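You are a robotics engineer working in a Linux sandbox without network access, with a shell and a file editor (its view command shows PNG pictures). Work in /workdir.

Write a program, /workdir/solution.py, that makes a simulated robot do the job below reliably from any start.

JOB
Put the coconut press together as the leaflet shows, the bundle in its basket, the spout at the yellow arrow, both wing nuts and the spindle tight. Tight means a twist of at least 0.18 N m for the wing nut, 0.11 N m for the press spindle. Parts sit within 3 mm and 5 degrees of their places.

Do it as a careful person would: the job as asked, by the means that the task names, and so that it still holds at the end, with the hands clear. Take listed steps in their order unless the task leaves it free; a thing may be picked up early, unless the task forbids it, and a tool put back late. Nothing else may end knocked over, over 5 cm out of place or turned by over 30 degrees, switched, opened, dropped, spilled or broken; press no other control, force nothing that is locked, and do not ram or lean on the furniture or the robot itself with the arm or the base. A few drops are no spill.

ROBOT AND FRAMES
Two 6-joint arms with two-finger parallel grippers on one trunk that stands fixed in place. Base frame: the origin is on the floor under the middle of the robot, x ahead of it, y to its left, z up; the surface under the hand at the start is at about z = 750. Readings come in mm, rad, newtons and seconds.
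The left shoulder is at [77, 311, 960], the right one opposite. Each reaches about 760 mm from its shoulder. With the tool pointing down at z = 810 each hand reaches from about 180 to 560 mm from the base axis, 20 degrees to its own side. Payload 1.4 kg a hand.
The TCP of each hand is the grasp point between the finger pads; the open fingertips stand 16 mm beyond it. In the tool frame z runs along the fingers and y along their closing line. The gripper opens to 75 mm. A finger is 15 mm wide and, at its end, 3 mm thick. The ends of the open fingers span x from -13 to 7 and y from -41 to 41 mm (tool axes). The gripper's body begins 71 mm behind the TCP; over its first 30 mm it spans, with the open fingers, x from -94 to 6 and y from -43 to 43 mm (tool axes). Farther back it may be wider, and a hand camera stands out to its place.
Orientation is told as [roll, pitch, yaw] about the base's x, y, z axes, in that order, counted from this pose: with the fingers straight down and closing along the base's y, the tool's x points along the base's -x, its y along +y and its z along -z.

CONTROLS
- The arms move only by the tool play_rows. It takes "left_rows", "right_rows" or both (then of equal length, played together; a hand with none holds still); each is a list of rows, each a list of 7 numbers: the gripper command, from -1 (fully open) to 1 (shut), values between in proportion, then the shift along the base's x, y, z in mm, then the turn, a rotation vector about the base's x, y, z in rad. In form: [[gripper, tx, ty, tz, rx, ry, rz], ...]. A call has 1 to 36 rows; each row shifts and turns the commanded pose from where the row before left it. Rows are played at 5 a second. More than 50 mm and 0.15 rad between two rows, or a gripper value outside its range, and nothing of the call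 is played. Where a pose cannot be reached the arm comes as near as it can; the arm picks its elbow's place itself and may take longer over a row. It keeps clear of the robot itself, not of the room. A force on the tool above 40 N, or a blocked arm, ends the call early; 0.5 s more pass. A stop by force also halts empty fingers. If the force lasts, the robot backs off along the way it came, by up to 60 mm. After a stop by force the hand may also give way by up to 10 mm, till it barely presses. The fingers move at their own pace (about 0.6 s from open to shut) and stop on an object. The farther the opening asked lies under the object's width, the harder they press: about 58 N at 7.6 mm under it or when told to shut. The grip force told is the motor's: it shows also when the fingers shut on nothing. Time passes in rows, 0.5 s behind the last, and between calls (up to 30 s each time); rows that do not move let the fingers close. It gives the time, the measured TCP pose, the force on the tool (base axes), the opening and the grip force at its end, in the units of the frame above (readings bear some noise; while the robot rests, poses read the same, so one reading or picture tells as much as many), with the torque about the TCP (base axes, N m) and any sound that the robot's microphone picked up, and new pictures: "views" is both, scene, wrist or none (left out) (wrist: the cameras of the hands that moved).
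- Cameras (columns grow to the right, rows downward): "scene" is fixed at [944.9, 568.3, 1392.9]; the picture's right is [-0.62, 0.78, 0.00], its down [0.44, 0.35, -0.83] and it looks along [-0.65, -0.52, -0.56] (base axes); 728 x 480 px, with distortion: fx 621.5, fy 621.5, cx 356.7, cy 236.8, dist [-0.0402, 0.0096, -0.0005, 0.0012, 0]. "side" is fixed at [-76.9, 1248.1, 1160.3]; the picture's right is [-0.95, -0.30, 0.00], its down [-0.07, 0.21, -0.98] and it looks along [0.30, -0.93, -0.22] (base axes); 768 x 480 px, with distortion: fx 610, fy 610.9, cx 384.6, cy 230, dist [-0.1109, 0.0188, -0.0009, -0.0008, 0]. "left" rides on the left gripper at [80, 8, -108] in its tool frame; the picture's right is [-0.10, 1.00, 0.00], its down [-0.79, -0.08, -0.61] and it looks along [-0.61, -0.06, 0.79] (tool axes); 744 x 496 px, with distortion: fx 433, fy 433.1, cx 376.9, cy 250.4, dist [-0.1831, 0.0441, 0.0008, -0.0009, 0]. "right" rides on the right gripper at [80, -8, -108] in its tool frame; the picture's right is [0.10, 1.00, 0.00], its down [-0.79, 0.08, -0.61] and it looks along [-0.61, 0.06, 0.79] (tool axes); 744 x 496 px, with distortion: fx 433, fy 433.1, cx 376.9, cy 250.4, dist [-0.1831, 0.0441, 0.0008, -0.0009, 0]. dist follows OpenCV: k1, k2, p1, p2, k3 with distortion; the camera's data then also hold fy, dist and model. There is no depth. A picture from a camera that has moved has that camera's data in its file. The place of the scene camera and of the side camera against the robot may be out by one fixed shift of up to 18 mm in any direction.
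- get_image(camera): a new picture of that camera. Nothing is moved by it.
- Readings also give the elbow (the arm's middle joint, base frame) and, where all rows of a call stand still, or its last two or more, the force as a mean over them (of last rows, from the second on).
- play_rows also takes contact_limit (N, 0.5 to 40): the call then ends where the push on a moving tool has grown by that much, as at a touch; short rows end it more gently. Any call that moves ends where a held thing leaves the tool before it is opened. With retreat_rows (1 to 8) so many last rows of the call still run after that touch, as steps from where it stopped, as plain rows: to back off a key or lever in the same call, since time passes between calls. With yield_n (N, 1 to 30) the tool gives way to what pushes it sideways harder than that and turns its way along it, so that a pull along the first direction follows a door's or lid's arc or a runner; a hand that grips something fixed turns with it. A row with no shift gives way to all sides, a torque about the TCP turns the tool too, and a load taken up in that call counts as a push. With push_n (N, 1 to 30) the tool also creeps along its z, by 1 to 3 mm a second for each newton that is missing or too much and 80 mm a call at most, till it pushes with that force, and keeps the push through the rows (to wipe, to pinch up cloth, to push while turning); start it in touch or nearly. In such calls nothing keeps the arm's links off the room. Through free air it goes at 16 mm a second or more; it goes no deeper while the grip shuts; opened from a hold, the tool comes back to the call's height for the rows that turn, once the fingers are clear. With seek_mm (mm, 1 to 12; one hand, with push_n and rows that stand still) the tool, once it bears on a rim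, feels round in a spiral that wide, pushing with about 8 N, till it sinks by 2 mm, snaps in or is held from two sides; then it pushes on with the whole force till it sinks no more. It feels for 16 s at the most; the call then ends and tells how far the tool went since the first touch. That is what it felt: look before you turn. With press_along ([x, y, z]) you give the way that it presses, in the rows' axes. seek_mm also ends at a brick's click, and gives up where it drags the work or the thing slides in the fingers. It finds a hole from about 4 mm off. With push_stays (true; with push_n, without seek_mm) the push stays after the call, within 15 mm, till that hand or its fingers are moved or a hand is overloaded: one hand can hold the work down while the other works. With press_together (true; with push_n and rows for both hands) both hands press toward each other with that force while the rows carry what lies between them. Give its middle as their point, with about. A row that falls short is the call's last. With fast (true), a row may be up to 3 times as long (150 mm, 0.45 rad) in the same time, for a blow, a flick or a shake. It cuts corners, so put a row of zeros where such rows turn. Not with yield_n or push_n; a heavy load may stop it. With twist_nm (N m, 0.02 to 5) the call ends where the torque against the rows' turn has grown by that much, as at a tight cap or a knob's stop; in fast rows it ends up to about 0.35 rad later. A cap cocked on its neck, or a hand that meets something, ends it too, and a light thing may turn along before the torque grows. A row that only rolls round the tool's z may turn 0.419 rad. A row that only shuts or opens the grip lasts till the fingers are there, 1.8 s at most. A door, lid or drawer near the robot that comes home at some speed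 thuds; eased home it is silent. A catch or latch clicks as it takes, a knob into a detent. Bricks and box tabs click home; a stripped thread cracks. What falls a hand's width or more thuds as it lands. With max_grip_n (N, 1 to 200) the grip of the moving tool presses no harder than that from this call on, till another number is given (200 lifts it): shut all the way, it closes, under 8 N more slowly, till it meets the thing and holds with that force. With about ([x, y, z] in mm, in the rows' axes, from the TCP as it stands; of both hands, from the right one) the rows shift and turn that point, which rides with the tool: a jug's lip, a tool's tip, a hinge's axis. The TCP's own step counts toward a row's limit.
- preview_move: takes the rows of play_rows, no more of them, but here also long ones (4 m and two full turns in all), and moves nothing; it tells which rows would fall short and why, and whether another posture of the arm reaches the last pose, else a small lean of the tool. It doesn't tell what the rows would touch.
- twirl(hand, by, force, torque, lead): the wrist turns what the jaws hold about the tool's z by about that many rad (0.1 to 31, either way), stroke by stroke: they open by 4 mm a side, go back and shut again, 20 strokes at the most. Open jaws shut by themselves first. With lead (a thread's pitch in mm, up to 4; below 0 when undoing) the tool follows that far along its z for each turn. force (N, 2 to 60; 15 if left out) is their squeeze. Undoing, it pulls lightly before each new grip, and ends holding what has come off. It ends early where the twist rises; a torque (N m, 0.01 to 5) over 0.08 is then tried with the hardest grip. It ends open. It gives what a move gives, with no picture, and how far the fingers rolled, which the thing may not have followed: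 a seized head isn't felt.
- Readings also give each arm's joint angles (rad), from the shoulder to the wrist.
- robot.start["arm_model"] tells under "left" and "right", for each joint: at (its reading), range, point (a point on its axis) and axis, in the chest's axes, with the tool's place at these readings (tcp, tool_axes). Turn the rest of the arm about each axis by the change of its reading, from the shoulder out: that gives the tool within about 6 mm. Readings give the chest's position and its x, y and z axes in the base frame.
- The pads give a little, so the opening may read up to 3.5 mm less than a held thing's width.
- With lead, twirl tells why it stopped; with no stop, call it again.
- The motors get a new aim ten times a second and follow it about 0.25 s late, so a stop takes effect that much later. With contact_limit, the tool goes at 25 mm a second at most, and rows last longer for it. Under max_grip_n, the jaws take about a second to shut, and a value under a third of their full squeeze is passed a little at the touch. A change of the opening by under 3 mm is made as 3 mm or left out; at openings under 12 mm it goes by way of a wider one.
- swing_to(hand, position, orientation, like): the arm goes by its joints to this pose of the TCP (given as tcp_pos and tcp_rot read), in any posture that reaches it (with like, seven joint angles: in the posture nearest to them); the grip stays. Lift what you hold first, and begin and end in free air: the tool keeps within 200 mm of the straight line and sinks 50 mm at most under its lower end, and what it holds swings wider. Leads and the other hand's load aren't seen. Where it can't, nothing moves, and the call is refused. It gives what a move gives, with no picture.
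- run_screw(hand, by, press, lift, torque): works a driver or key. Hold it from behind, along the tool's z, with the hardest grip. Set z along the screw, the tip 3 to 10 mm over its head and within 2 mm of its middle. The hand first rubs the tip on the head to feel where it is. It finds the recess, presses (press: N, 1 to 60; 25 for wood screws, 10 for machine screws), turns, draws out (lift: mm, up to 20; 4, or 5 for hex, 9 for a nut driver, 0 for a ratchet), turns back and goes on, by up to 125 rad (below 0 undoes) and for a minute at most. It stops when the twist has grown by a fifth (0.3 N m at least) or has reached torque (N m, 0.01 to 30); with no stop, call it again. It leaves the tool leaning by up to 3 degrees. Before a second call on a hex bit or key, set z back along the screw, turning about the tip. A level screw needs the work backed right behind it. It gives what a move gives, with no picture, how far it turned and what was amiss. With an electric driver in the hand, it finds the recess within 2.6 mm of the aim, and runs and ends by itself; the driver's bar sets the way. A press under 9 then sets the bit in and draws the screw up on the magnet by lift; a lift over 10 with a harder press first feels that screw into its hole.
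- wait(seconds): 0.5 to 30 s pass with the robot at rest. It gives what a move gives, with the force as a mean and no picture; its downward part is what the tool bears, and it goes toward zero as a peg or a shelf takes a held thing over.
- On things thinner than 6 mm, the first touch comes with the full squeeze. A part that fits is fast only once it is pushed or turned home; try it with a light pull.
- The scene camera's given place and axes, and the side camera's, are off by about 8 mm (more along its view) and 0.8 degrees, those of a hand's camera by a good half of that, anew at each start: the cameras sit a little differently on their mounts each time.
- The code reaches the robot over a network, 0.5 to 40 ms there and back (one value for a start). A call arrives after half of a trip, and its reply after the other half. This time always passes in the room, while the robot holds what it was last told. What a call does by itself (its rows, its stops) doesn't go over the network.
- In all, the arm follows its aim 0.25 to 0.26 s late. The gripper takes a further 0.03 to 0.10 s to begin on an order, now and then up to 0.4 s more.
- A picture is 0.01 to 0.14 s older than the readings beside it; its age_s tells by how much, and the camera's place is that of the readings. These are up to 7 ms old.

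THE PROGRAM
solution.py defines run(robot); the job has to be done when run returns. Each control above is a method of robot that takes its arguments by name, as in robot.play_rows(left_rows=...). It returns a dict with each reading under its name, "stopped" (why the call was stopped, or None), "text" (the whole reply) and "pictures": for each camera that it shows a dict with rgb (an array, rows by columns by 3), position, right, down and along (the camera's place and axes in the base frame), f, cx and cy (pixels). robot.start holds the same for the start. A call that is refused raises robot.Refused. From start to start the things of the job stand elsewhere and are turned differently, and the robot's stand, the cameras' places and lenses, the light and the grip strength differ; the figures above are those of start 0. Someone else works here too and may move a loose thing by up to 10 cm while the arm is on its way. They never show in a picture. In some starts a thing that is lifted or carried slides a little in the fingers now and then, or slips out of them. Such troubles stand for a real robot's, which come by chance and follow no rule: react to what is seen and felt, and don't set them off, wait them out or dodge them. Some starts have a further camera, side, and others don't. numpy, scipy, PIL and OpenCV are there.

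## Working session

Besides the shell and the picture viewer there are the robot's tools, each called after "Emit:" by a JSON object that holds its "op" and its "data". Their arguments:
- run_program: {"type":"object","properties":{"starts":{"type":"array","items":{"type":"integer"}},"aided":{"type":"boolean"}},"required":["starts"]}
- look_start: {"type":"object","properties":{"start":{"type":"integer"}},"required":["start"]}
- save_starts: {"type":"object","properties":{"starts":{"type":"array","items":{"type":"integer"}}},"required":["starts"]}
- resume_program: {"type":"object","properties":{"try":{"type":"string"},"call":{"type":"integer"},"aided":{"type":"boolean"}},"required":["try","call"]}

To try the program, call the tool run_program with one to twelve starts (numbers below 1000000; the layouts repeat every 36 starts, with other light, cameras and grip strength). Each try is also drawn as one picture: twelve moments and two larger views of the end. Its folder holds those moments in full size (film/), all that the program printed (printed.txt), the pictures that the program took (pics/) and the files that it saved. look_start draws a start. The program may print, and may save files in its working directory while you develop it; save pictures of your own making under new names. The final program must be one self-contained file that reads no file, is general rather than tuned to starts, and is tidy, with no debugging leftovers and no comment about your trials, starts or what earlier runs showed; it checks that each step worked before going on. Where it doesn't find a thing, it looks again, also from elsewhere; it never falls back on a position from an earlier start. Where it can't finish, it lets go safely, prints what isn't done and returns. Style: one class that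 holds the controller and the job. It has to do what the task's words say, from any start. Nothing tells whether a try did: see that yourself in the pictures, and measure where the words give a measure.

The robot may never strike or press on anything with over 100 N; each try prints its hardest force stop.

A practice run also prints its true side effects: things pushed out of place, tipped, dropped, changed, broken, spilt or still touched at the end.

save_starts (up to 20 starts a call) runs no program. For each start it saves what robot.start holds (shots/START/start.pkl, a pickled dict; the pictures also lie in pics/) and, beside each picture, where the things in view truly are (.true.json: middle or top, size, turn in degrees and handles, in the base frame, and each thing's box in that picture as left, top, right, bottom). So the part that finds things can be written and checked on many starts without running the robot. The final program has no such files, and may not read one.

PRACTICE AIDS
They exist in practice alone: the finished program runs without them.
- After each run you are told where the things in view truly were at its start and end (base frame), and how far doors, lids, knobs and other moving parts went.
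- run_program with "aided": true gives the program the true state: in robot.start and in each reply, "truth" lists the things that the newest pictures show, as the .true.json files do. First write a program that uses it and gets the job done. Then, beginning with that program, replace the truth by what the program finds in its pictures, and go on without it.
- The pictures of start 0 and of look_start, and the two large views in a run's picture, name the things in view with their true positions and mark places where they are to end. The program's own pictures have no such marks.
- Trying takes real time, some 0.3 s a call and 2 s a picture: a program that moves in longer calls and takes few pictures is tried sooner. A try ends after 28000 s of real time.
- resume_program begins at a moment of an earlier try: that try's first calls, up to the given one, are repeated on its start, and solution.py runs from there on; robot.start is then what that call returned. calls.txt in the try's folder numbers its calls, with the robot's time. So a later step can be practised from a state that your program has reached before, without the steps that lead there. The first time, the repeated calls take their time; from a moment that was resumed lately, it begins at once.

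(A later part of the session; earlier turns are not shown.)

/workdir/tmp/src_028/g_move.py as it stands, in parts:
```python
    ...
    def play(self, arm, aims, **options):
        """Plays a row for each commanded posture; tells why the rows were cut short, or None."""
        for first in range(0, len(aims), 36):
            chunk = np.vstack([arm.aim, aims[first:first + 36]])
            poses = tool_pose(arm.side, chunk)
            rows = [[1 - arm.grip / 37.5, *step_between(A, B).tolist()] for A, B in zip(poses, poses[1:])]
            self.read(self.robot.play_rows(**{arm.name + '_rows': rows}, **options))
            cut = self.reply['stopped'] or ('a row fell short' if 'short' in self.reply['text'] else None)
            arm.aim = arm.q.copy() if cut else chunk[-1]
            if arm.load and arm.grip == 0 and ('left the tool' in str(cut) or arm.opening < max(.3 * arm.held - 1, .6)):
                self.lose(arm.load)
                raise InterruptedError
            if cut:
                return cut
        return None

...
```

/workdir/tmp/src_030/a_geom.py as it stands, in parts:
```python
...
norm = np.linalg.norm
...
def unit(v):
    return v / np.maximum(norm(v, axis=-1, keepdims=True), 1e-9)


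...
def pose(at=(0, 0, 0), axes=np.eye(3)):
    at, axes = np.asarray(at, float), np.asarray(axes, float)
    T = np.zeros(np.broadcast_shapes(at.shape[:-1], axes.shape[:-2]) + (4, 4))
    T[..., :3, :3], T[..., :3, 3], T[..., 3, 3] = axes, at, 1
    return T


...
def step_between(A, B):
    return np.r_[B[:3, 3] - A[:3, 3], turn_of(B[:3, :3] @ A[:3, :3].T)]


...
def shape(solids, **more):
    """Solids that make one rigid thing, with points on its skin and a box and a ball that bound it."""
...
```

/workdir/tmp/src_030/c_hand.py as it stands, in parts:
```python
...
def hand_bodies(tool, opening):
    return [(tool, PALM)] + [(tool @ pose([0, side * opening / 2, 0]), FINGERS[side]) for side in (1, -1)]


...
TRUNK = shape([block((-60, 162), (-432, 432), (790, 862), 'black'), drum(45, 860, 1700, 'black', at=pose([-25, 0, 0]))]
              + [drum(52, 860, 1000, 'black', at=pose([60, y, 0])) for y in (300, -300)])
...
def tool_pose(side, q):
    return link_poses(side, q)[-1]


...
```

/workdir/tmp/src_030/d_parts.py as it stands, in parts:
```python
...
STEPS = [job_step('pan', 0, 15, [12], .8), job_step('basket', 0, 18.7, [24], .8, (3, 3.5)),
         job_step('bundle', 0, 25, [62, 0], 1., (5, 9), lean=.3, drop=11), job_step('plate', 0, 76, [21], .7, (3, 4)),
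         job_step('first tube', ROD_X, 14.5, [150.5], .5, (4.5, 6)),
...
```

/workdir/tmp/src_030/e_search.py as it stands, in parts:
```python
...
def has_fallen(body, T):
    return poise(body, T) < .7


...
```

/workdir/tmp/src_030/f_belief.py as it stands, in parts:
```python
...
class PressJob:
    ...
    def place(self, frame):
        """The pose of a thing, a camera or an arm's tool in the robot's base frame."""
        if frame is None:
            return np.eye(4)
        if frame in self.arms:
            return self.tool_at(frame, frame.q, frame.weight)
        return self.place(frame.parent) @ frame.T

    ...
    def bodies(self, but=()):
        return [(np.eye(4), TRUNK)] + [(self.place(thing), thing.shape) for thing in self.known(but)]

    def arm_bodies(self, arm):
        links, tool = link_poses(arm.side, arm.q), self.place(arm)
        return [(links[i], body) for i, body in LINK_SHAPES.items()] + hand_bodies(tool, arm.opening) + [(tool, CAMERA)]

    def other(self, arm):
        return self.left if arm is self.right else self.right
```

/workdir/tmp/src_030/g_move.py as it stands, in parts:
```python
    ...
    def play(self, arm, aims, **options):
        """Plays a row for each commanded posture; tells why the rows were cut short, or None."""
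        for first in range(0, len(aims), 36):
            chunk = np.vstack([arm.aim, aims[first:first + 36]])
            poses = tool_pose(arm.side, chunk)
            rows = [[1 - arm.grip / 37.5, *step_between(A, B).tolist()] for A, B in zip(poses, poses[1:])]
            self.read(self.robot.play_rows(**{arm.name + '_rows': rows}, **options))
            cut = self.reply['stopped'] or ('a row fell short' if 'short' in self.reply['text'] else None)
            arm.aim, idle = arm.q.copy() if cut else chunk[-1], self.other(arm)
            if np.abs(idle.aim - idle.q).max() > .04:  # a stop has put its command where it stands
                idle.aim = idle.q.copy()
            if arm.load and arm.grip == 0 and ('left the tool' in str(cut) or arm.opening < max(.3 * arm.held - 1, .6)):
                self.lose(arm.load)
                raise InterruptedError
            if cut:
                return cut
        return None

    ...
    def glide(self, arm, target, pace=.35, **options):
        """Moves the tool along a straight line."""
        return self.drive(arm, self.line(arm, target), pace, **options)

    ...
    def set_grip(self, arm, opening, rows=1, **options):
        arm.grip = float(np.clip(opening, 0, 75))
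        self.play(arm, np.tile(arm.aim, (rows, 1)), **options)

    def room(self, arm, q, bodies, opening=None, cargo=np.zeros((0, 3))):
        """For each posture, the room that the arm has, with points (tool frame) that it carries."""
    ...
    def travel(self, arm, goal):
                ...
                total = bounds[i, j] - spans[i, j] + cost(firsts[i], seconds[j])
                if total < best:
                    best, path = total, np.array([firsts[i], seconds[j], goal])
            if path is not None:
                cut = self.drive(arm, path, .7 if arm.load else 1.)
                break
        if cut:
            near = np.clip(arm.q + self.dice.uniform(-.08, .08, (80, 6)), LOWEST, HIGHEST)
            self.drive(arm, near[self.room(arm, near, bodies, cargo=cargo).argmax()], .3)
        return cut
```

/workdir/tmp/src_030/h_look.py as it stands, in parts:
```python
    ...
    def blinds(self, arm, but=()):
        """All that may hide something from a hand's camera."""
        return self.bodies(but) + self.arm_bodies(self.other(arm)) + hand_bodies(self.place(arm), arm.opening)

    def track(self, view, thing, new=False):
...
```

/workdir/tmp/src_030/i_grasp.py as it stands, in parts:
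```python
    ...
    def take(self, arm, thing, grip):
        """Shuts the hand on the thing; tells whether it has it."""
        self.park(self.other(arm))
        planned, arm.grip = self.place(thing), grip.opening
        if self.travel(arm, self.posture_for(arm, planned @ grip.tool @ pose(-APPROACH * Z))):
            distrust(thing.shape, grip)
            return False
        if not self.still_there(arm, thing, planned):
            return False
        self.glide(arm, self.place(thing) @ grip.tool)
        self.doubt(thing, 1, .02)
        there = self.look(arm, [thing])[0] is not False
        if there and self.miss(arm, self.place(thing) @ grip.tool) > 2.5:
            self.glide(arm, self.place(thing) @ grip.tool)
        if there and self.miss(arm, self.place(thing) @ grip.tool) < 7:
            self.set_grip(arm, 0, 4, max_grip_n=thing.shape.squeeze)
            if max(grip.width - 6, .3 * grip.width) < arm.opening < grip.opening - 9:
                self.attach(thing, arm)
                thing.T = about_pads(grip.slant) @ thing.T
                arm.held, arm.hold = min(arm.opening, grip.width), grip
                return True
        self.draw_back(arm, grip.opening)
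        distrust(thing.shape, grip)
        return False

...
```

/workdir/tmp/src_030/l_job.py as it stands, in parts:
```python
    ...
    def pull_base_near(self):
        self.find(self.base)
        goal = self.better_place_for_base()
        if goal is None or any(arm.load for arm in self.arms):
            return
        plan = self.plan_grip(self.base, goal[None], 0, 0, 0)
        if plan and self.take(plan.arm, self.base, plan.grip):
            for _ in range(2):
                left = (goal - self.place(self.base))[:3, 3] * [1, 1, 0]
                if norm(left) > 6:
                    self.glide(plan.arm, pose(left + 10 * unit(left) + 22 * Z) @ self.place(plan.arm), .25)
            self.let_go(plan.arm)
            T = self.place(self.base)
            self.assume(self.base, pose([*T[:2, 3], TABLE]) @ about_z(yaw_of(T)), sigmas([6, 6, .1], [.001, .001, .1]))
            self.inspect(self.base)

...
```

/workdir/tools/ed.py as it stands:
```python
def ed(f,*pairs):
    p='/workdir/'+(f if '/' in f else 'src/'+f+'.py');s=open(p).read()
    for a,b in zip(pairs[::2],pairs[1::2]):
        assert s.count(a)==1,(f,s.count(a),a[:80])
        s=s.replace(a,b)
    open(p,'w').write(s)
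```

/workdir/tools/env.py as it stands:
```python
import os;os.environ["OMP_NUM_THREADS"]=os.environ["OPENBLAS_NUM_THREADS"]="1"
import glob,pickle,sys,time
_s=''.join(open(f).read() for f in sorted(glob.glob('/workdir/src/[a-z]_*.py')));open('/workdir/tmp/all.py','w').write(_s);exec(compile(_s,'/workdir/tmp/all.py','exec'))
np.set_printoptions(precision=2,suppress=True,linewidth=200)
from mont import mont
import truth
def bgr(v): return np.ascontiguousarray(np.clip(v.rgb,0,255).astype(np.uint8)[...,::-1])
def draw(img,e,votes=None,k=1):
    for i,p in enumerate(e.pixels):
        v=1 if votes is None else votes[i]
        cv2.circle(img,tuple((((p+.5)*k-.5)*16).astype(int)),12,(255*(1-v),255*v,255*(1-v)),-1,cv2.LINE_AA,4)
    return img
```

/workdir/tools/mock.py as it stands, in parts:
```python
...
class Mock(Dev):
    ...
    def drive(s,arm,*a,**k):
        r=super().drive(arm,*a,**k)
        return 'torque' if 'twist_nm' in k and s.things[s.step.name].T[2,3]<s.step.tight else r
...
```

```bash
cd /workdir; cat src/f_belief.py; cat tools/dev.py tools/full.py tools/build.py tools/ed.py
```

```text
# ---------------------------------------------------------------- the job

def sigmas(shift, rotation):
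    return np.r_[np.broadcast_to(shift, 3), np.broadcast_to(rotation, 3)]


# An arm's faults: offsets of its joints, their sag per N m, a fixed shift of the tool, and slack that comes and goes.
USUAL_FAULTS = np.array([[0, 0, -20, 0, 0, 0], [0, .8, 4, 5, 4, 0], [0] * 6, [0] * 6]) / 1000
FAULT_SPREAD = np.array([[.006, .008, .025, .05, .04, .04], [0, .0006, .002, .003, .003, 0], sigmas(15, .002),
                         sigmas(.7, .003)])
FIRST_SCOPE = np.diag(sigmas([4, 4, 8], .09) ** 2)
PARKED = np.array([-.45, 0., 1.55, 1.4, np.pi / 2, 0.])
SURVEY = between([[-.3, .05, 1.55, 1.42, 1.55, 1.3], [-.15, .05, 1.55, 1.42, 1.05, 1.5], [.3, .15, 1.5, 1.4, .92, 1.8]],
                 np.linspace(0, 2, 5))
SLANTS = sorted(np.array(list(product(np.arange(-3, 4) * .15, [0], np.arange(-3, 4) * .25))), key=norm)
APPROACH, LIFT, STROKE_LIFT, RELEASE, SCREWING_REACH = 42., 36., 14., 61., 560.


class PressJob:
    """Puts the press together.

    One Kalman filter holds the poses of all things, the mounts of the hand cameras and the faults of the arms;
    every picture corrects it. A step that has to be begun again raises InterruptedError, and one that cannot be
    done raises RuntimeError."""

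    def __init__(self, robot):
        self.robot, self.dice = robot, np.random.default_rng(1)
        self.spread, self.frames = np.zeros((0, 0)), []
        self.arms = self.left, self.right = self.add_arm('left', 1), self.add_arm('right', -1)
        self.things = {name: self.add_frame(name, np.eye(4), np.zeros(6), None, shape=body, credit=0., last=None,
                                            seated=False) for name, body in THINGS.items()}
        self.base, self.bench, self.bounds = self.things['base'], pose([410, 0, TABLE]), [(np.eye(4), UNSURVEYED)]
        self.read(robot.start)
        for arm in self.arms:
            self.learn(self.rates(arm)[:3], np.eye(3) / 30, (arm.told - self.place(arm))[:3, 3] / 30)

    # ------------------------------------------------------------ what the robot believes

    def add_unknowns(self, deviations):
        self.spread = block_diag(self.spread, np.diag(np.ravel(deviations) ** 2))
        return slice(len(self.spread) - np.size(deviations), len(self.spread))

    def add_frame(self, name, T, deviations, parent, **more):
        self.frames.append(Record(name=name, T=T, parent=parent, slot=self.add_unknowns(deviations), **more))
        return self.frames[-1]

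    def add_arm(self, name, side):
        tool = told_tool(self.robot.start, name)
        arm = Record(name=name, side=side, q=posture(side, tool), aim=posture(side, tool), grip=75., load=None,
                     faults=USUAL_FAULTS.copy(), slot=self.add_unknowns(FAULT_SPREAD), mounted=False)
        mount = inverse(tool) @ told_pose(self.robot.start['pictures'][name])
        arm.camera = self.add_frame(name + ' camera', mount, sigmas(5.5, .006), arm)
        return arm

    def read(self, reply):
        """Takes in the readings of a reply; the farther an arm has moved, the less is known of its slack."""
        for arm in self.arms:
            arm.told, arm.opening = told_tool(reply, arm.name), reply[arm.name + '_grip_width']
            arm.q, before = posture(arm.side, arm.told), arm.q
            arm.motions, arm.weight = arm_statics(arm.side, arm.q)
            kept, slack = np.exp(-norm(arm.q - before)), slice(arm.slot.stop - 6, arm.slot.stop)
            arm.faults[3] *= kept
            self.spread[slack] *= kept
            self.spread[:, slack] *= kept
            self.spread[slack, slack] += np.diag(FAULT_SPREAD[3] ** 2) * (1 - kept ** 2)
        self.reply = reply

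    def place(self, frame):
        """The pose of a thing, a camera or an arm's tool in the robot's base frame."""
        if frame is None:
            return np.eye(4)
        if frame in self.arms:
            return self.tool_at(frame, frame.q, frame.weight)
        return self.place(frame.parent) @ frame.T

    def tool_at(self, arm, q, weight):
        offsets, sag, shift, slack = arm.faults
        T = tool_pose(arm.side, q + offsets + sag * weight)
        return pose(T[..., :3, 3] + (shift + slack)[:3], turn((shift + slack)[3:]) @ T[..., :3, :3])

    def posture_for(self, arm, T):
        """The joint readings at which the tool truly has these poses."""
        offsets, sag, shift, slack = arm.faults
        q = posture(arm.side, pose(T[..., :3, 3] - (shift + slack)[:3], turn(-(shift + slack)[3:]) @ T[..., :3, :3]))
        q, near = q - offsets, leeway(q) > -.15
        q[near] -= sag * arm_statics(arm.side, q[near])[1]
        return q

    def rates(self, frame):
        """How a frame's pose changes with each unknown."""
        rates = np.zeros((6, len(self.spread)))
        if frame in self.arms:
            rates[:, frame.slot] = np.hstack([frame.motions.T, frame.motions.T * frame.weight, np.eye(6), np.eye(6)])
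        elif frame is not None:
            axes = self.place(frame.parent)[:3, :3]
            rates = lever(axes @ frame.T[:3, 3]) @ self.rates(frame.parent)
            rates[:, frame.slot] = block_diag(axes, axes)
        return rates

    def rates_against(self, frame, other):
        return self.rates(frame) - lever((self.place(frame) - self.place(other))[:3, 3]) @ self.rates(other)

    def learn(self, rates, information, vector, noise=0.):
        """The filter's update by a measurement that is given in information form."""
        shared = self.spread @ rates.T
        gain = shared @ inverse(np.eye(len(rates)) + information @ (rates @ shared + noise))
        change = gain @ vector
        self.spread -= gain @ information @ shared.T
        self.spread = (self.spread + self.spread.T) / 2
        for frame in self.frames:
            frame.T = nudged(frame.T, change[frame.slot])
        for arm in self.arms:
            arm.faults += change[arm.slot].reshape(4, 6)

    def doubt(self, thing, shift, rotation):
        """Allows for a move of about this size that was not seen."""
        self.spread[thing.slot, thing.slot] += np.diag(sigmas(shift, rotation) ** 2 * thing.shape.freedom)

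    def attach(self, thing, parent):
        """From now on the thing rides on this frame: an arm, the base or, with None, the table."""
        back = inverse(self.place(parent))
        change = np.eye(len(self.spread))
        change[thing.slot] = block_diag(back[:3, :3], back[:3, :3]) @ self.rates_against(thing, parent)
        self.spread = change @ self.spread @ change.T
        thing.T, thing.parent = back @ self.place(thing), parent
        for arm in self.arms:
            arm.load = thing if arm is parent else None if arm.load is thing else arm.load

    def assume(self, thing, T, deviations, parent=None):
        """Forgets what was known of a thing and starts anew from this pose."""
        self.attach(thing, parent)
        self.spread[thing.slot], self.spread[:, thing.slot] = 0, 0
        self.spread[thing.slot, thing.slot] = np.diag(deviations ** 2)
        thing.T, thing.credit = T, max(thing.credit, .2)

    def lose(self, thing):
        self.attach(thing, None)
        thing.credit, thing.last = 0., carry(self.place(thing), thing.shape.middle)

    def known(self, but=()):
        return [thing for thing in self.things.values() if thing.credit > 0 and thing not in but]

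    def bodies(self, but=()):
        return [(np.eye(4), TRUNK)] + [(self.place(thing), thing.shape) for thing in self.known(but)]

    def arm_bodies(self, arm):
        links, tool = link_poses(arm.side, arm.q), self.place(arm)
        return [(links[i], body) for i, body in LINK_SHAPES.items()] + hand_bodies(tool, arm.opening) + [(tool, CAMERA)]

    def other(self, arm):
        return self.left if arm is self.right else self.right
import pickle,time,traceback,os
np.set_printoptions(precision=2,suppress=True,linewidth=220)
LOG=open(os.environ.get('LOGF','log.txt'),'w');NOW=[0,0]
def say(*a): print('%4d %6.1f'%tuple(NOW),*a,file=LOG,flush=True)
class Spy:
    def __init__(s,r):
        s.r=r;s.start=dict(r.start);s.Refused=r.Refused;s.truth={};s.note(r.start)
        if len(s.start.get('pictures',{}))<3: s.start['pictures']=pickle.load(open('/workdir/shots/0/start.pkl','rb'))['pictures']
    def note(s,o):
        s.o=o;NOW[1]=o.get('t',NOW[1])
        for n in {t['name'] for t in o.get('truth',[])}: s.truth[n]=[t for t in o['truth'] if t['name']==n]
    def __getattr__(s,n):
        def f(**k):
            o=getattr(s.r,n)(**k);NOW[0]+=1;s.note(o)
            x=[l for l in o['text'].split('\n') if not l.startswith(('t:','left_','right_','chest','left joints','right joints'))]
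            x=[l for l in x if not l.startswith('stops so far')]
            if x and n!='get_image': say('TEXT',n,' | '.join(x)[:700])
            return o
        return f
_fit=fit_shape;LAST=[None]
def fit_shape(*a,**k):
    LAST[0]=_fit(*a,**k);return LAST[0]
def fmt(st): return '[%s]'%' '.join('%.1f'%x for x in st*[1,1,1,57.3,57.3,57.3])
class Dev(PressJob):
    def picture(s,arm):
        v=super().picture(arm);v.n=v.picture['n']=NOW[0];v.im=np.ascontiguousarray(s.robot.o['pictures'][arm.name]['rgb'][...,::-1]).copy();v.pic=s.robot.o['pictures'][arm.name]
        cv2.imwrite('v%04d.jpg'%v.n,v.im);s.dump('s%04d'%v.n,dict(v.pic,rgb=cv2.imencode('.png',v.im)[1]),arm.name);return v
    def dump(s,name,*more):
        st=dict(spread=s.spread.astype(np.float64),frames={f.name:{k:(getattr(v,'name',None) if k=='parent' else v) for k,v in vars(f).items() if k!='shape'} for f in s.frames},
          arms={a.name:{k:(getattr(v,'name',None) if k=='load' else v) for k,v in vars(a).items() if k not in('camera','reply')} for a in s.arms},more=more,now=list(NOW),
          rest={k:v for k,v in vars(s).items() if k not in('robot','spread','frames','arms','left','right','things','base','reply','bounds')},bounds=[(T,[n for n in('UNSURVEYED','SURROUNDINGS','PEG') if globals()[n] is b][0]) for T,b in s.bounds])
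        pickle.dump(st,open(name+'.pkl','wb'))
    def load(s,path):
        st=pickle.load(open(path,'rb'));s.spread=st['spread'];by={f.name:f for f in [*s.frames,*s.arms]};by[None]=None;vars(s).update(st['rest']);s.bounds=[(T,globals()[n]) for T,n in st['bounds']]
        for n,d in [*st['frames'].items(),*st['arms'].items()]: vars(by[n]).update({k:by[v] if k in('parent','load') else v for k,v in d.items()})
        NOW[:]=st['now'];return st['more']
    def track(s,v,t,new=False):
        T=s.place(t);t0=time.process_time();LAST[0]=None;r=super().track(v,t,new);f=LAST[0]
        if f is not None:
            say('  NEW' if new else ' see',v.arm.name[0],t.name,r,'m%.2f w%.0f t%.2f'%(f.match,f.edges.weight.sum(),f.telltale),fmt(step_between(T,f.T)),'->',s.place(t)[:3,3].round(1),'y%.1f l%.1f'%(57.3*yaw_of(s.place(t)),57.3*lean_of(s.place(t))))
            if not hasattr(v,'im'): v.n=v.picture['n'];v.im=cv2.imread('v%04d.jpg'%v.n)
            for p,n,m,w in zip(f.edges.pixels,f.edges.normals,f.edges.rates@f.step,f.votes): cv2.circle(v.im,tuple(((p+m*n)*16).astype(int)),10,(255*(1-w),255*w*bool(r),255*(1-w*bool(r))),-1,cv2.LINE_AA,4)
            cv2.imwrite('v%04d.jpg'%v.n,v.im)
        return r
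    def travel(s,arm,goal,*a,**k):
        t0=time.process_time();r=super().travel(arm,goal,*a,**k);say('travel',arm.name[0],s.place(arm)[:3,3].round(),r or '','err',fmt(step_between(tool_pose(arm.side,goal),arm.told)),'cpu%.1f'%(time.process_time()-t0));return r
    def miss(s,arm,target):
        say('  miss',fmt(step_between(target,s.place(arm))),((arm.aim-arm.q)*1e3).round());return super().miss(arm,target)
def run(robot):
    j=J[0]=Dev(Spy(robot))
    try: main(j)
    except Exception: say(traceback.format_exc());print(traceback.format_exc()[-600:])
    say('cpu',time.process_time())
def spy(name,show=lambda s,r,*a:r):
    f=getattr(Dev,name)
    def g(s,*a,**k):
        t0=time.process_time();r=f(s,*a,**k);say(name,*[x.name for x in a if hasattr(x,'name')],'=>',show(s,r,*a),'cpu%.1f'%(time.process_time()-t0));return r
    setattr(Dev,name,g)
J=[None]
def wr(arm): return 'F%s M%s o%.1f'%(np.array(J[0].reply[arm.name+'_ft_force']),np.array(J[0].reply[arm.name+'_wrist_torque']),arm.opening)
def rel(s,t): return fmt(step_between(np.eye(4),inverse(s.place(s.base))@s.place(t))*[1,1,1,0,0,0])[:-13]+'] y%.1f l%.1f'%(57.3*yaw_of(inverse(s.place(s.base))@s.place(t)),57.3*lean_of(s.place(t)))
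spy('plan_grip',lambda s,r,t,*a:r and str(r.grip.slant)*bool(norm(r.grip.slant))+'%s m%.2f tcp%s z%s x%s stop%s'%(r.arm.name,r.merit,r.grip.tool[:3,3].round(),(s.place(t)@r.grip.tool)[:3,2],(s.place(t)@r.grip.tool)[:3,0],None if r.stopover is None else r.stopover[:3,3].round()))
spy('take',lambda s,r,arm,t,g:(r,wr(arm),r and fmt(step_between(inverse(g.tool),t.T))))
spy('check_load',lambda s,r,arm:'lean %.1f o%.1f'%(57.3*lean_of(s.place(arm.load)),arm.opening))
spy('lower',lambda s,r,arm,by,*a:'%.1f %s rel%s'%(by,wr(arm),rel(s,arm.load)))
spy('shake',lambda s,r,arm,*a:'jiggle %s rel%s'%(wr(arm),rel(s,arm.load)));spy('hover',lambda s,r,arm,*a:rel(s,arm.load))
spy('set_in',lambda s,r,arm,seat,st:('HELD' if arm.load else 'released',rel(s,s.things[st.name])))
spy('regrip',lambda s,r,arm,t,g:'%s yaw %.0f lean %.0f o%.1f %s %s'%(r,57.3*yaw_of(g.tool),57.3*np.arccos(-g.tool[2,2]),arm.opening,fmt(step_between(s.upright(t)@g.tool,s.place(arm))),rel(s,t)))
spy('stroke',lambda s,r,arm,t,a,*m:'%s %.0f %s'%(r,57.3*a,wr(arm)))
spy('torque_on',lambda s,r,arm,t:'%.2f o%.1f'%(r,arm.opening))
spy('tighten');spy('screw');spy('lose',lambda s,r,t:[(x['centre'],x['tilt']) for n,L in s.robot.truth.items() if t.name.split()[-1] in n for x in L]);spy('put_down');spy('survey',lambda s,r:[t.name for t in s.things.values() if t.credit<=0])
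spy('scan',lambda s,r,arm:len(r))
_do=Dev.do_step
def do_step(s,st):
    say('=====',st.name);s.dump('cp_'+st.name.replace(' ','_'))
    try: _do(s,st)
    finally: tell(s)
def tell(s):
    T=s.robot.truth
    if 'press base' in T:
        b=T['press base'][0];B=inverse(pose([*b['centre'][:2],750])@about_z(np.radians(b['yaw'])));o=''
        for n,L in T.items():
            for t in L:
                p=carry(B,t.get('centre',[0,0,0]))
                if norm(p[:2])<110 and n!='press base': o+=' %s%s y%.0f t%.0f'%(n.split()[-1],p.round().astype(int),np.degrees(wrapped(np.radians(t['yaw']-b['yaw']))),t['tilt'])
        say('TRUTH',b['centre'],b['yaw'],' '.join(o.split()))
Dev.do_step=do_step
def main(j): j.run()
import glob,sys
s=''.join(open(f).read() for f in sorted(glob.glob('/workdir/src/[a-z]_*.py')))
for f in sys.argv[1:]: s+='\n'+open('/workdir/tools/'+f+'.py').read()
open('/workdir/solution.py','w').write(s);compile(s,'solution.py','exec');print(s.count('\n'),'lines')
def ed(f,*pairs):
    p='/workdir/'+(f if '/' in f else 'src/'+f+'.py');s=open(p).read()
    for a,b in zip(pairs[::2],pairs[1::2]):
        assert s.count(a)==1,(f,s.count(a),a[:80])
        s=s.replace(a,b)
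    open(p,'w').write(s)
```

```bash
cd /workdir/tools; cat > /tmp/p31.py <<'EOF'
from ed import ed
ed('g_move','''        for first in range(0, len(aims), 36):
''','''        step = step_between(*tool_pose(arm.side, np.array([arm.aim, aims[0]])))
        extra = int(max(norm(step[:3]) / 45, norm(step[3:]) / .14))
        aims = np.vstack([np.linspace(arm.aim, aims[0], extra + 2)[1:], aims[1:]])
        for first in range(0, len(aims), 36):
''','''            arm.aim, idle = arm.q.copy() if cut else chunk[-1], self.other(arm)
            if np.abs(idle.aim - idle.q).max() > .04:  # a stop has put its command where it stands
                idle.aim = idle.q.copy()
''','''            arm.aim = arm.q.copy() if cut else chunk[-1]
''','''            self.drive(arm, near[self.room(arm, near, bodies, cargo=cargo).argmax()], .3)
''','''            self.drive(arm, near[self.room(arm, near, bodies, cargo=cargo).argmax()], .3)
        else:  # rows are steps, so only where the arm ends up tells where its command stands
            arm.aim = arm.aim + .7 * np.clip(arm.q - goal, -.03, .03)
''')
ed('d_parts',"[62, 0], 1., (5, 9), lean=.3, drop=11)","[68, 0], 1., (5, 9), lean=.3, drop=5)")
ed('h_look','''        return self.bodies(but) + self.arm_bodies(self.other(arm)) + hand_bodies(self.place(arm), arm.opening)
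''','''        own = [(pose(6 * X), TRUNK)] + hand_bodies(self.place(arm), arm.opening)
        return self.bodies(but) + self.arm_bodies(self.other(arm)) + own
''')
ed('i_grasp','''            self.set_grip(arm, 0, 4, max_grip_n=thing.shape.squeeze)
''','''            gentle = 8 + 150 * thing.shape.mass if has_fallen(thing.shape, planned) else np.inf
            self.set_grip(arm, 0, 4, max_grip_n=min(thing.shape.squeeze, gentle))
''')
ed('l_job','''            for _ in range(2):
                left = (goal - self.place(self.base))[:3, 3] * [1, 1, 0]
                if norm(left) > 6:
                    self.glide(plan.arm, pose(left + 10 * unit(left) + 22 * Z) @ self.place(plan.arm), .25)
''','''            for _ in range(2):
                left = (goal - self.place(self.base))[:3, 3] * [1, 1, 0]
                with suppress(self.robot.Refused):
                    if norm(left) > 6:
                        self.glide(plan.arm, pose(left + 10 * unit(left) + 22 * Z) @ self.place(plan.arm), .25)
''')
EOF
python3 /tmp/p31.py 2>&1 || PYTHONPATH=. python3 /tmp/p31.py; python3 build.py dev full; cat mock.py; cat si sc lg
```

```text
Traceback (most recent call last):
  File "/tmp/p31.py", line 1, in <module>
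    from ed import ed
ModuleNotFoundError: No module named 'ed'
1988 lines
from replay import *
class Ideal:
    class Refused(Exception): pass
    def __init__(s,k): s.start=truth.start(k%36);s.T={h:told_tool(s.start,h) for h in('left','right')};s.o={h:75 for h in s.T};s.t=0;s.width=0
    def play_rows(s,fast=False,**k):
        for h in s.T:
            for r in k.get(h+'_rows',[]):
                r=np.array(r);assert norm(r[1:4])<=50*(1+2*fast) and norm(r[4:])<=.15*(1+2*fast),r
                s.T[h]=nudged(s.T[h],r[1:]);s.o[h]=(1-r[0])*37.5 or s.width;s.t+=.2
        s.t+=.5;o=dict(t=s.t,text='',stopped=None)
        for h,T in s.T.items(): o.update({h+'_tcp_pos':T[:3,3],h+'_tcp_rot':Rotation.from_matrix(T[:3,:3]@DOWN).as_euler('xyz'),h+'_grip_width':s.o[h],h+'_ft_force':[0,0,0],h+'_wrist_torque':[0,0,.5]})
        return o
class Mock(Dev):
    def picture(s,arm): s.robot.r.t+=.3;s.pics+=1;return Record(arm=arm)
    def track(s,*a,**k): return True
    def find_heading(s,*a): pass
    def check_load(s,arm): s.picture(arm)
    def lose(s,t): raise RuntimeError('lost '+t.name)
    def survey(s): pass
    def dump(s,*a): pass
    def take(s,arm,t,g): s.robot.r.width=g.width;return super().take(arm,t,g)
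    def regrip(s,arm,t,g): s.robot.r.width=g.width;s.strokes[-1]+=1;return super().regrip(arm,t,g)
    def do_step(s,st): s.step=st;s.strokes+=[0]*(st.torque>0);super().do_step(st)
    def plan_grip(s,t,*a):
        p=super().plan_grip(t,*a)
        if p is None: return p
        s.notes+=(str(p.grip.slant) if norm(p.grip.slant) else '')+' %s:%s%.2f%s'%(t.name.split()[-1][:3],p.arm.name[0],p.merit,'' if p.stopover is None else '>');return p
    def let_go(s,arm,parent=None):
        t=arm.load;super().let_go(arm,parent)
        if parent is s.base: t.T[2,3]=s.step.seats[0][2,3]+s.step.drop
        elif t is not s.base: t.T[2,3]+=3
    def drive(s,arm,*a,**k):
        r=super().drive(arm,*a,**k)
        return 'torque' if 'twist_nm' in k and s.things[s.step.name].T[2,3]<s.step.tight else r
import env;env.FRICTION*=0.01
if __name__=='__main__':
  for s in map(int,sys.argv[1:]):
    r=Ideal(s);j=J[0]=Mock(Spy(r));j.load('/workdir/tmp/belief%d.pkl'%s);j.notes='';j.strokes=[];j.pics=0;say('START',s);t0=time.time()
    for a in j.arms: r.T[a.name]=a.told;a.aim=a.q.copy();a.grip=75.
    j.read(r.play_rows())
    try: j.run()
    except Exception: print(traceback.format_exc()[-700:])
    print(s,'t%.0f cpu%.0f pics%d'%(r.t,time.time()-t0,j.pics),j.notes,j.strokes,flush=True)
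#!/usr/bin/env python3
# compact list of set_in attempts: si RUNPREFIX part
import sys,re,glob
for d in sorted(glob.glob('/workdir/runs/'+sys.argv[1]+'*')):
    cur=''
    for l in open(d+'/log.txt'):
        m=re.search(r'\[(\S+) (\S+) (\S+?)[ \]].*y(\S+) l([\d.]+)',l.split('rel[')[-1].join(['[','']) if 'rel[' in l else l)
        if ' hover ' in l: cur+=' H(%s %s)'%m.groups()[:2]
        elif ' lower ' in l or ' jiggle ' in l: cur+=' %s%s,%s,%s/%.0fN'%('J'*('jiggle' in l),*m.groups()[:3],float(re.search(r'F\[(.*?)\]',l)[1].split()[2]))
        elif ' set_in ' in l:
            if re.search(sys.argv[2],l): print(d.split('start')[1],'HELD' if 'HELD' in l else 'ok  ',cur,'' if 'HELD' in l else '=> %s %s %s l%s'%(*m.groups()[:3],m[5]))
            cur=''
#!/usr/bin/env python3
import sys,re,glob
for d in sorted(glob.glob('/workdir/runs/'+sys.argv[1]+'*')):
    g=[0,0];tq=[];ang=[];z='';ft=0;last=''
    for l in open(d+'/log.txt'):
        if ' regrip ' in l: g['=> True' in l]+=1;z=re.findall(r'\[(.*?)\]',l)[1].split()[2];last=' '.join(l.split('=>')[1].split()[1:6]);tq=[];h=l.split()[3][0]
        elif 'torque_on' in l: tq.append(l.split('=>')[1].split()[0][1:])
        elif ' stroke ' in l: ang.append(int(l.split('=>')[1].split()[1]))
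        elif ' tighten ' in l and 'False' in l: ft+=1
        elif ' screw ' in l:
            print(d.split('start')[1],l.split()[3][:3],h,l.split('=>')[1].split()[0][0],'ok%d no%d ft%d'%(g[1],g[0],ft),'ang%d'%(sum(ang)/max(1,len(ang))),'z',z,last,' '.join(tq[-7:]));g=[0,0];ang=[];ft=0
#!/bin/bash
# lg RUN [from] [to]
grep -v " see " /workdir/runs/$1*/log.txt | grep -v "  miss" | awk -v a=${2:-0} -v b=${3:-99999} '($1+0>=a && $1+0<=b) || $1!~/^[0-9]+$/' | cut -c1-${W:-190}
```

```bash
cd /workdir; cat src/a_geom.py
```

```text
from contextlib import suppress
from itertools import accumulate, product
from types import SimpleNamespace as Record

import cv2
import numpy as np
from scipy.linalg import block_diag
from scipy.spatial import ConvexHull
from scipy.spatial.transform import Rotation

norm = np.linalg.norm
X, Y, Z = np.eye(3)


# ---------------------------------------------------------------- poses (4 x 4, mm and rad)

def unit(v):
    return v / np.maximum(norm(v, axis=-1, keepdims=True), 1e-9)


def turn(vector):
    return Rotation.from_rotvec(np.reshape(vector, (-1, 3))).as_matrix().reshape(np.shape(vector) + (3,))


def turn_of(matrix):
    return Rotation.from_matrix(matrix).as_rotvec()


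def pose(at=(0, 0, 0), axes=np.eye(3)):
    at, axes = np.asarray(at, float), np.asarray(axes, float)
    T = np.zeros(np.broadcast_shapes(at.shape[:-1], axes.shape[:-2]) + (4, 4))
    T[..., :3, :3], T[..., :3, 3], T[..., 3, 3] = axes, at, 1
    return T


def spun(vector):
    return pose(axes=turn(vector))


def inverse(T):
    return np.linalg.inv(T)


def carry(T, points):
    """Points taken along by a pose, or by each of many poses."""
    return np.asarray(points, float) @ np.swapaxes(T[..., :3, :3], -1, -2) + (T[..., None, :3, 3] if T.ndim > 2
                                                                              else T[:3, 3])


def nudged(T, step):
    """T shifted by step[:3] and turned about its own origin by step[3:], both in the outer axes."""
    return pose(T[:3, 3] + step[..., :3], turn(step[..., 3:]) @ T[:3, :3])


def step_between(A, B):
    return np.r_[B[:3, 3] - A[:3, 3], turn_of(B[:3, :3] @ A[:3, :3].T)]


def turn_onto(a, b):
    """The shortest turn that takes direction a to direction b."""
    return unit(np.cross(a, b)) * np.arctan2(norm(np.cross(a, b)), a @ b)


def wrapped(angle):
    return (angle + np.pi) % (2 * np.pi) - np.pi


def yaw_of(T):
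    return np.arctan2(T[1, 0], T[0, 0])


def lean_of(T):
    return np.arccos(np.clip(T[2, 2], -1, 1))


def lever(arm):
    """Turns the step of a pose into the step of a point that rides on it at the end of this arm."""
    return np.block([[np.eye(3), np.cross(arm, np.eye(3))], [np.zeros((3, 3)), np.eye(3)]])


def raised(T, height):
    return pose(np.multiply.outer(height, Z)) @ T


def about_z(angles):
    return spun(np.multiply.outer(angles, Z))


def circle(count):
    return np.arange(count) * 2 * np.pi / count


def between(knots, where):
    """Rows on the straight lines from knot to knot; where counts in knots."""
    return np.stack([np.interp(where, np.arange(len(knots)), column) for column in np.transpose(knots)], -1)


# ---------------------------------------------------------------- solids

def drum(radius, low, high, paint, bore=0., top=None, at=np.eye(4)):
    """A cylinder or cone along z, x^2 + y^2 <= a + b z + c z^2; with a bore it has a wall of even thickness."""
    slope = 0. if top is None else (top - radius) / (high - low)
    start, wall = radius - slope * low, radius - bore if bore else 0.
    return Record(kind='drum', paint=paint, at=at, back=inverse(at), low=low, high=high, wall=wall, slope=slope,
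                  start=start, quadrics=[(r * r, 2 * r * slope, slope ** 2) for r in (start, start - wall)])


def ball(radius, middle, paint):
    return Record(kind='ball', paint=paint, at=pose(middle), back=inverse(pose(middle)), low=-radius, high=radius,
                  wall=0., quadrics=[(radius ** 2, 0., -1.)])


def hull(corners, paint, rounding=0.):
    corners = np.array(corners, float)
    mesh = ConvexHull(corners)
    planes = mesh.equations
    creases = [corners[np.delete(mesh.simplices[i], k)] for i, around in enumerate(mesh.neighbors)
               for k, j in enumerate(around) if i < j and planes[i, :3] @ planes[j, :3] < .94]
    return Record(kind='hull', paint=paint, corners=corners, creases=np.array(creases), rounding=rounding,
                  planes=planes[np.unique(planes.round(3) + 0., axis=0, return_index=True)[1]])


def block(xs, ys, zs, paint, rounding=0.):
    return hull([(x, y, z) for x in xs for y in ys for z in zs], paint, rounding)


def telltale(solid):
    """Marks a solid that has to be seen to know a thing and its heading."""
    solid.telltale = True
    return solid


def distance(solid, points):
    """Signed distance from the points to a solid; beside a hull's edges it errs on the short side."""
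    if solid.kind == 'hull':
        return (points @ solid.planes[:, :3].T + solid.planes[:, 3]).max(-1)
    p = carry(solid.back, points)
    if solid.kind == 'ball':
        return norm(p, axis=-1) - solid.high
    r, z = np.hypot(p[..., 0], p[..., 1]), p[..., 2]
    across = r - solid.start - solid.slope * np.clip(z, solid.low, solid.high)
    if solid.wall:
        across = np.maximum(across, -across - solid.wall)
    along = np.maximum(solid.low - z, z - solid.high)
    return np.minimum(np.maximum(across, along), 0) + np.hypot(np.maximum(across, 0), np.maximum(along, 0))


def first_hit(solid, eye, rays):
    """How far each unit ray from the eye goes before it meets the solid (inf if it does not)."""
    with np.errstate(divide='ignore', invalid='ignore'):
        if solid.kind == 'hull':
            rate = rays @ solid.planes[:, :3].T
            t = -(solid.planes[:, :3] @ eye + solid.planes[:, 3]) / rate
            enter, leave = np.where(rate < 0, t, -np.inf).max(1), np.where(rate >= 0, t, np.inf).min(1)
            return np.where((enter < leave) & (enter > 0), enter, np.inf)
        e, d = carry(solid.back, eye), rays @ solid.back[:3, :3].T
        t0, t1 = (solid.low - e[2]) / d[:, 2], (solid.high - e[2]) / d[:, 2]
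        enter, leave = np.maximum(np.minimum(t0, t1), 0), np.maximum(t0, t1)
        terms = [(d[:, 0] ** 2 + d[:, 1] ** 2 - c * d[:, 2] ** 2, d[:, :2] @ e[:2] - (b / 2 + c * e[2]) * d[:, 2],
                  e[:2] @ e[:2] - a - b * e[2] - c * e[2] ** 2) for a, b, c in solid.quadrics]
        A, B, C = terms[0]
        t = np.where((A * enter + 2 * B) * enter + C <= 0, enter, (-B - np.sqrt(B * B - A * C)) / A)
        good = t >= enter
        if solid.wall:
            A, B, C = terms[1]
            t = np.where((A * t + 2 * B) * t + C < 0, (np.sqrt(B * B - A * C) - B) / A, t)
            good &= t >= enter
        return np.where(good & (t <= leave), t, np.inf)


def along_lines(lines, spacing):
    """Points and tangents along straight lines given by their two ends."""
    span = lines[:, 1] - lines[:, 0]
    counts = np.maximum(np.round(norm(span, axis=1) / spacing), 1).astype(int)
    which = np.repeat(np.arange(len(lines)), counts)
    share = (np.arange(len(which)) - (np.cumsum(counts) - counts)[which] + .5) / counts[which]
    return lines[which, 0] + share[:, None] * span[which], unit(span)[which]


def along_circle(radius, z, spacing):
    angles = circle(max(int(2 * np.pi * radius / spacing), 8))
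    c, s = np.cos(angles), np.sin(angles)
    return np.stack([radius * c, radius * s, z + 0 * c], 1), np.stack([-s, c, 0 * c], 1)


def contour(solid, eye, spacing):
    """Points and tangents of a solid's creases and of its outline as seen from the eye."""
    if solid.kind == 'hull':
        return along_lines(solid.creases, spacing)
    e = carry(solid.back, eye)
    if solid.kind == 'ball':
        ahead = solid.high ** 2 / norm(e)
        frame = solid.at @ spun(turn_onto(Z, unit(e)))
        pieces = [along_circle(np.sqrt(max(solid.high ** 2 - ahead ** 2, 0)), ahead, spacing)]
    else:
        frame = solid.at
        ends = [(solid.start + solid.slope * z, z) for z in (solid.low, solid.high)]
        pieces = [along_circle(r, z, spacing) for outer, z in ends for r in {outer, outer - solid.wall} if r > 1]
        cosine = (solid.start + solid.slope * e[2]) / max(np.hypot(e[0], e[1]), 1e-6)
        if abs(cosine) < 1:
            sides = np.arctan2(e[1], e[0]) + np.arccos(cosine) * np.array([1, -1])
            pieces.append(along_lines(np.array([[(r * np.cos(a), r * np.sin(a), z) for r, z in ends]
                                                for a in sides]), spacing))
    points, tangents = (np.concatenate(part) for part in zip(*pieces))
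    return carry(frame, points), tangents @ frame[:3, :3].T


def thinned(points, spacing):
    return points[np.unique(np.round(points / spacing), axis=0, return_index=True)[1]]


def shape(solids, **more):
    """Solids that make one rigid thing, with points on its skin and a box and a ball that bound it."""
    eyes = carry(about_z(circle(6)), [[900., 100., 300.]])[:, 0]
    points = np.vstack([contour(solid, eye, 4)[0] for solid in solids for eye in eyes])
    middle = (points.min(0) + points.max(0)) / 2
    return Record(solids=solids, middle=middle, half=np.ptp(points, axis=0) / 2, skin=thinned(points, 9),
                  radius=norm(points - middle, axis=1).max() + 3, **more)


def cast(bodies, eye, rays):
    """Range and paint of what each ray meets first among the bodies, which are pairs of a pose and a shape."""
    ranges, paints = np.full(len(rays), np.inf), np.full(len(rays), '', 'U8')
    for T, body in bodies:
        toward = carry(T, body.middle) - eye
        rows = np.flatnonzero(toward @ toward - (rays @ toward) ** 2 < body.radius ** 2)
        if len(rows):
            local_eye, local_rays = carry(inverse(T), eye), rays[rows] @ T[:3, :3]
            for solid in body.solids:
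                t = first_hit(solid, local_eye, local_rays)
                nearer = t < ranges[rows]
                ranges[rows[nearer]], paints[rows[nearer]] = t[nearer], solid.paint
    return ranges, paints


def clearance(bodies, points, radii=0., most=30.):
    """For each set of balls (the last axis but one of points), the room between them and the bodies."""
    room = np.broadcast_to(most + radii, points.shape[:-1]).flatten()
    flat = points.reshape(-1, 3)
    low, high = flat.min(0, initial=np.inf), flat.max(0, initial=-np.inf)
    for T, body in bodies:
        middle = carry(T, body.middle)
        if norm(middle - np.clip(middle, low, high)) < body.radius + most + np.max(radii):
            local = carry(inverse(T), flat)
            x, y, z = (np.abs(local - body.middle) - body.half).T
            rows = np.flatnonzero((x < room) & (y < room) & (z < room))
            if len(rows):
                room[rows] = np.min([room[rows]] + [distance(solid, local[rows]) for solid in body.solids], 0)
    return (room.reshape(points.shape[:-1]) - radii).min(-1)


# ---------------------------------------------------------------- cameras

def to_pixels(lens, points):
    """Pixels of points given in the camera's frame; what is behind it lands far outside the picture."""
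    fx, fy, cx, cy, k1, k2, p1, p2, k3 = lens
    depth = np.maximum(points[..., 2], 1e-3)
    x, y = np.clip(points[..., 0] / depth, -3, 3), np.clip(points[..., 1] / depth, -3, 3)
    rr = np.minimum(x * x + y * y, 2.2)
    gain = 1 + rr * (k1 + rr * (k2 + rr * k3))
    return np.stack([fx * (x * gain + 2 * p1 * x * y + p2 * (rr + 2 * x * x)) + cx,
                     fy * (y * gain + 2 * p2 * x * y + p1 * (rr + 2 * y * y)) + cy], -1)


def to_rays(lens, pixels):
    pixels = np.asarray(pixels, float)
    rays = np.concatenate([(pixels - lens[2:4]) / lens[:2], np.ones(pixels.shape[:-1] + (1,))], -1)
    for _ in range(12):
        rays[..., :2] += (pixels - to_pixels(lens, rays)) / lens[:2]
    return unit(rays)


def lens_of(picture):
    return np.r_[picture['f'], picture.get('fy', picture['f']), picture['cx'], picture['cy'],
                 picture.get('dist', np.zeros(5))]


def told_pose(picture):
    axes = np.array([picture['right'], picture['down'], picture['along']]).T
    return pose(picture['position'], turn(turn_of(axes)))


def sample(image, pixels):
    flat = np.asarray(pixels, np.float32).reshape(-1, 2)
    padded = np.resize(flat, (-(-len(flat) // 512), 512, 2))
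    values = cv2.remap(image, padded, None, cv2.INTER_LINEAR, borderMode=cv2.BORDER_REPLICATE)
    return values.reshape((-1,) + image.shape[2:])[:len(flat)].reshape(np.shape(pixels)[:-1] + image.shape[2:])
```

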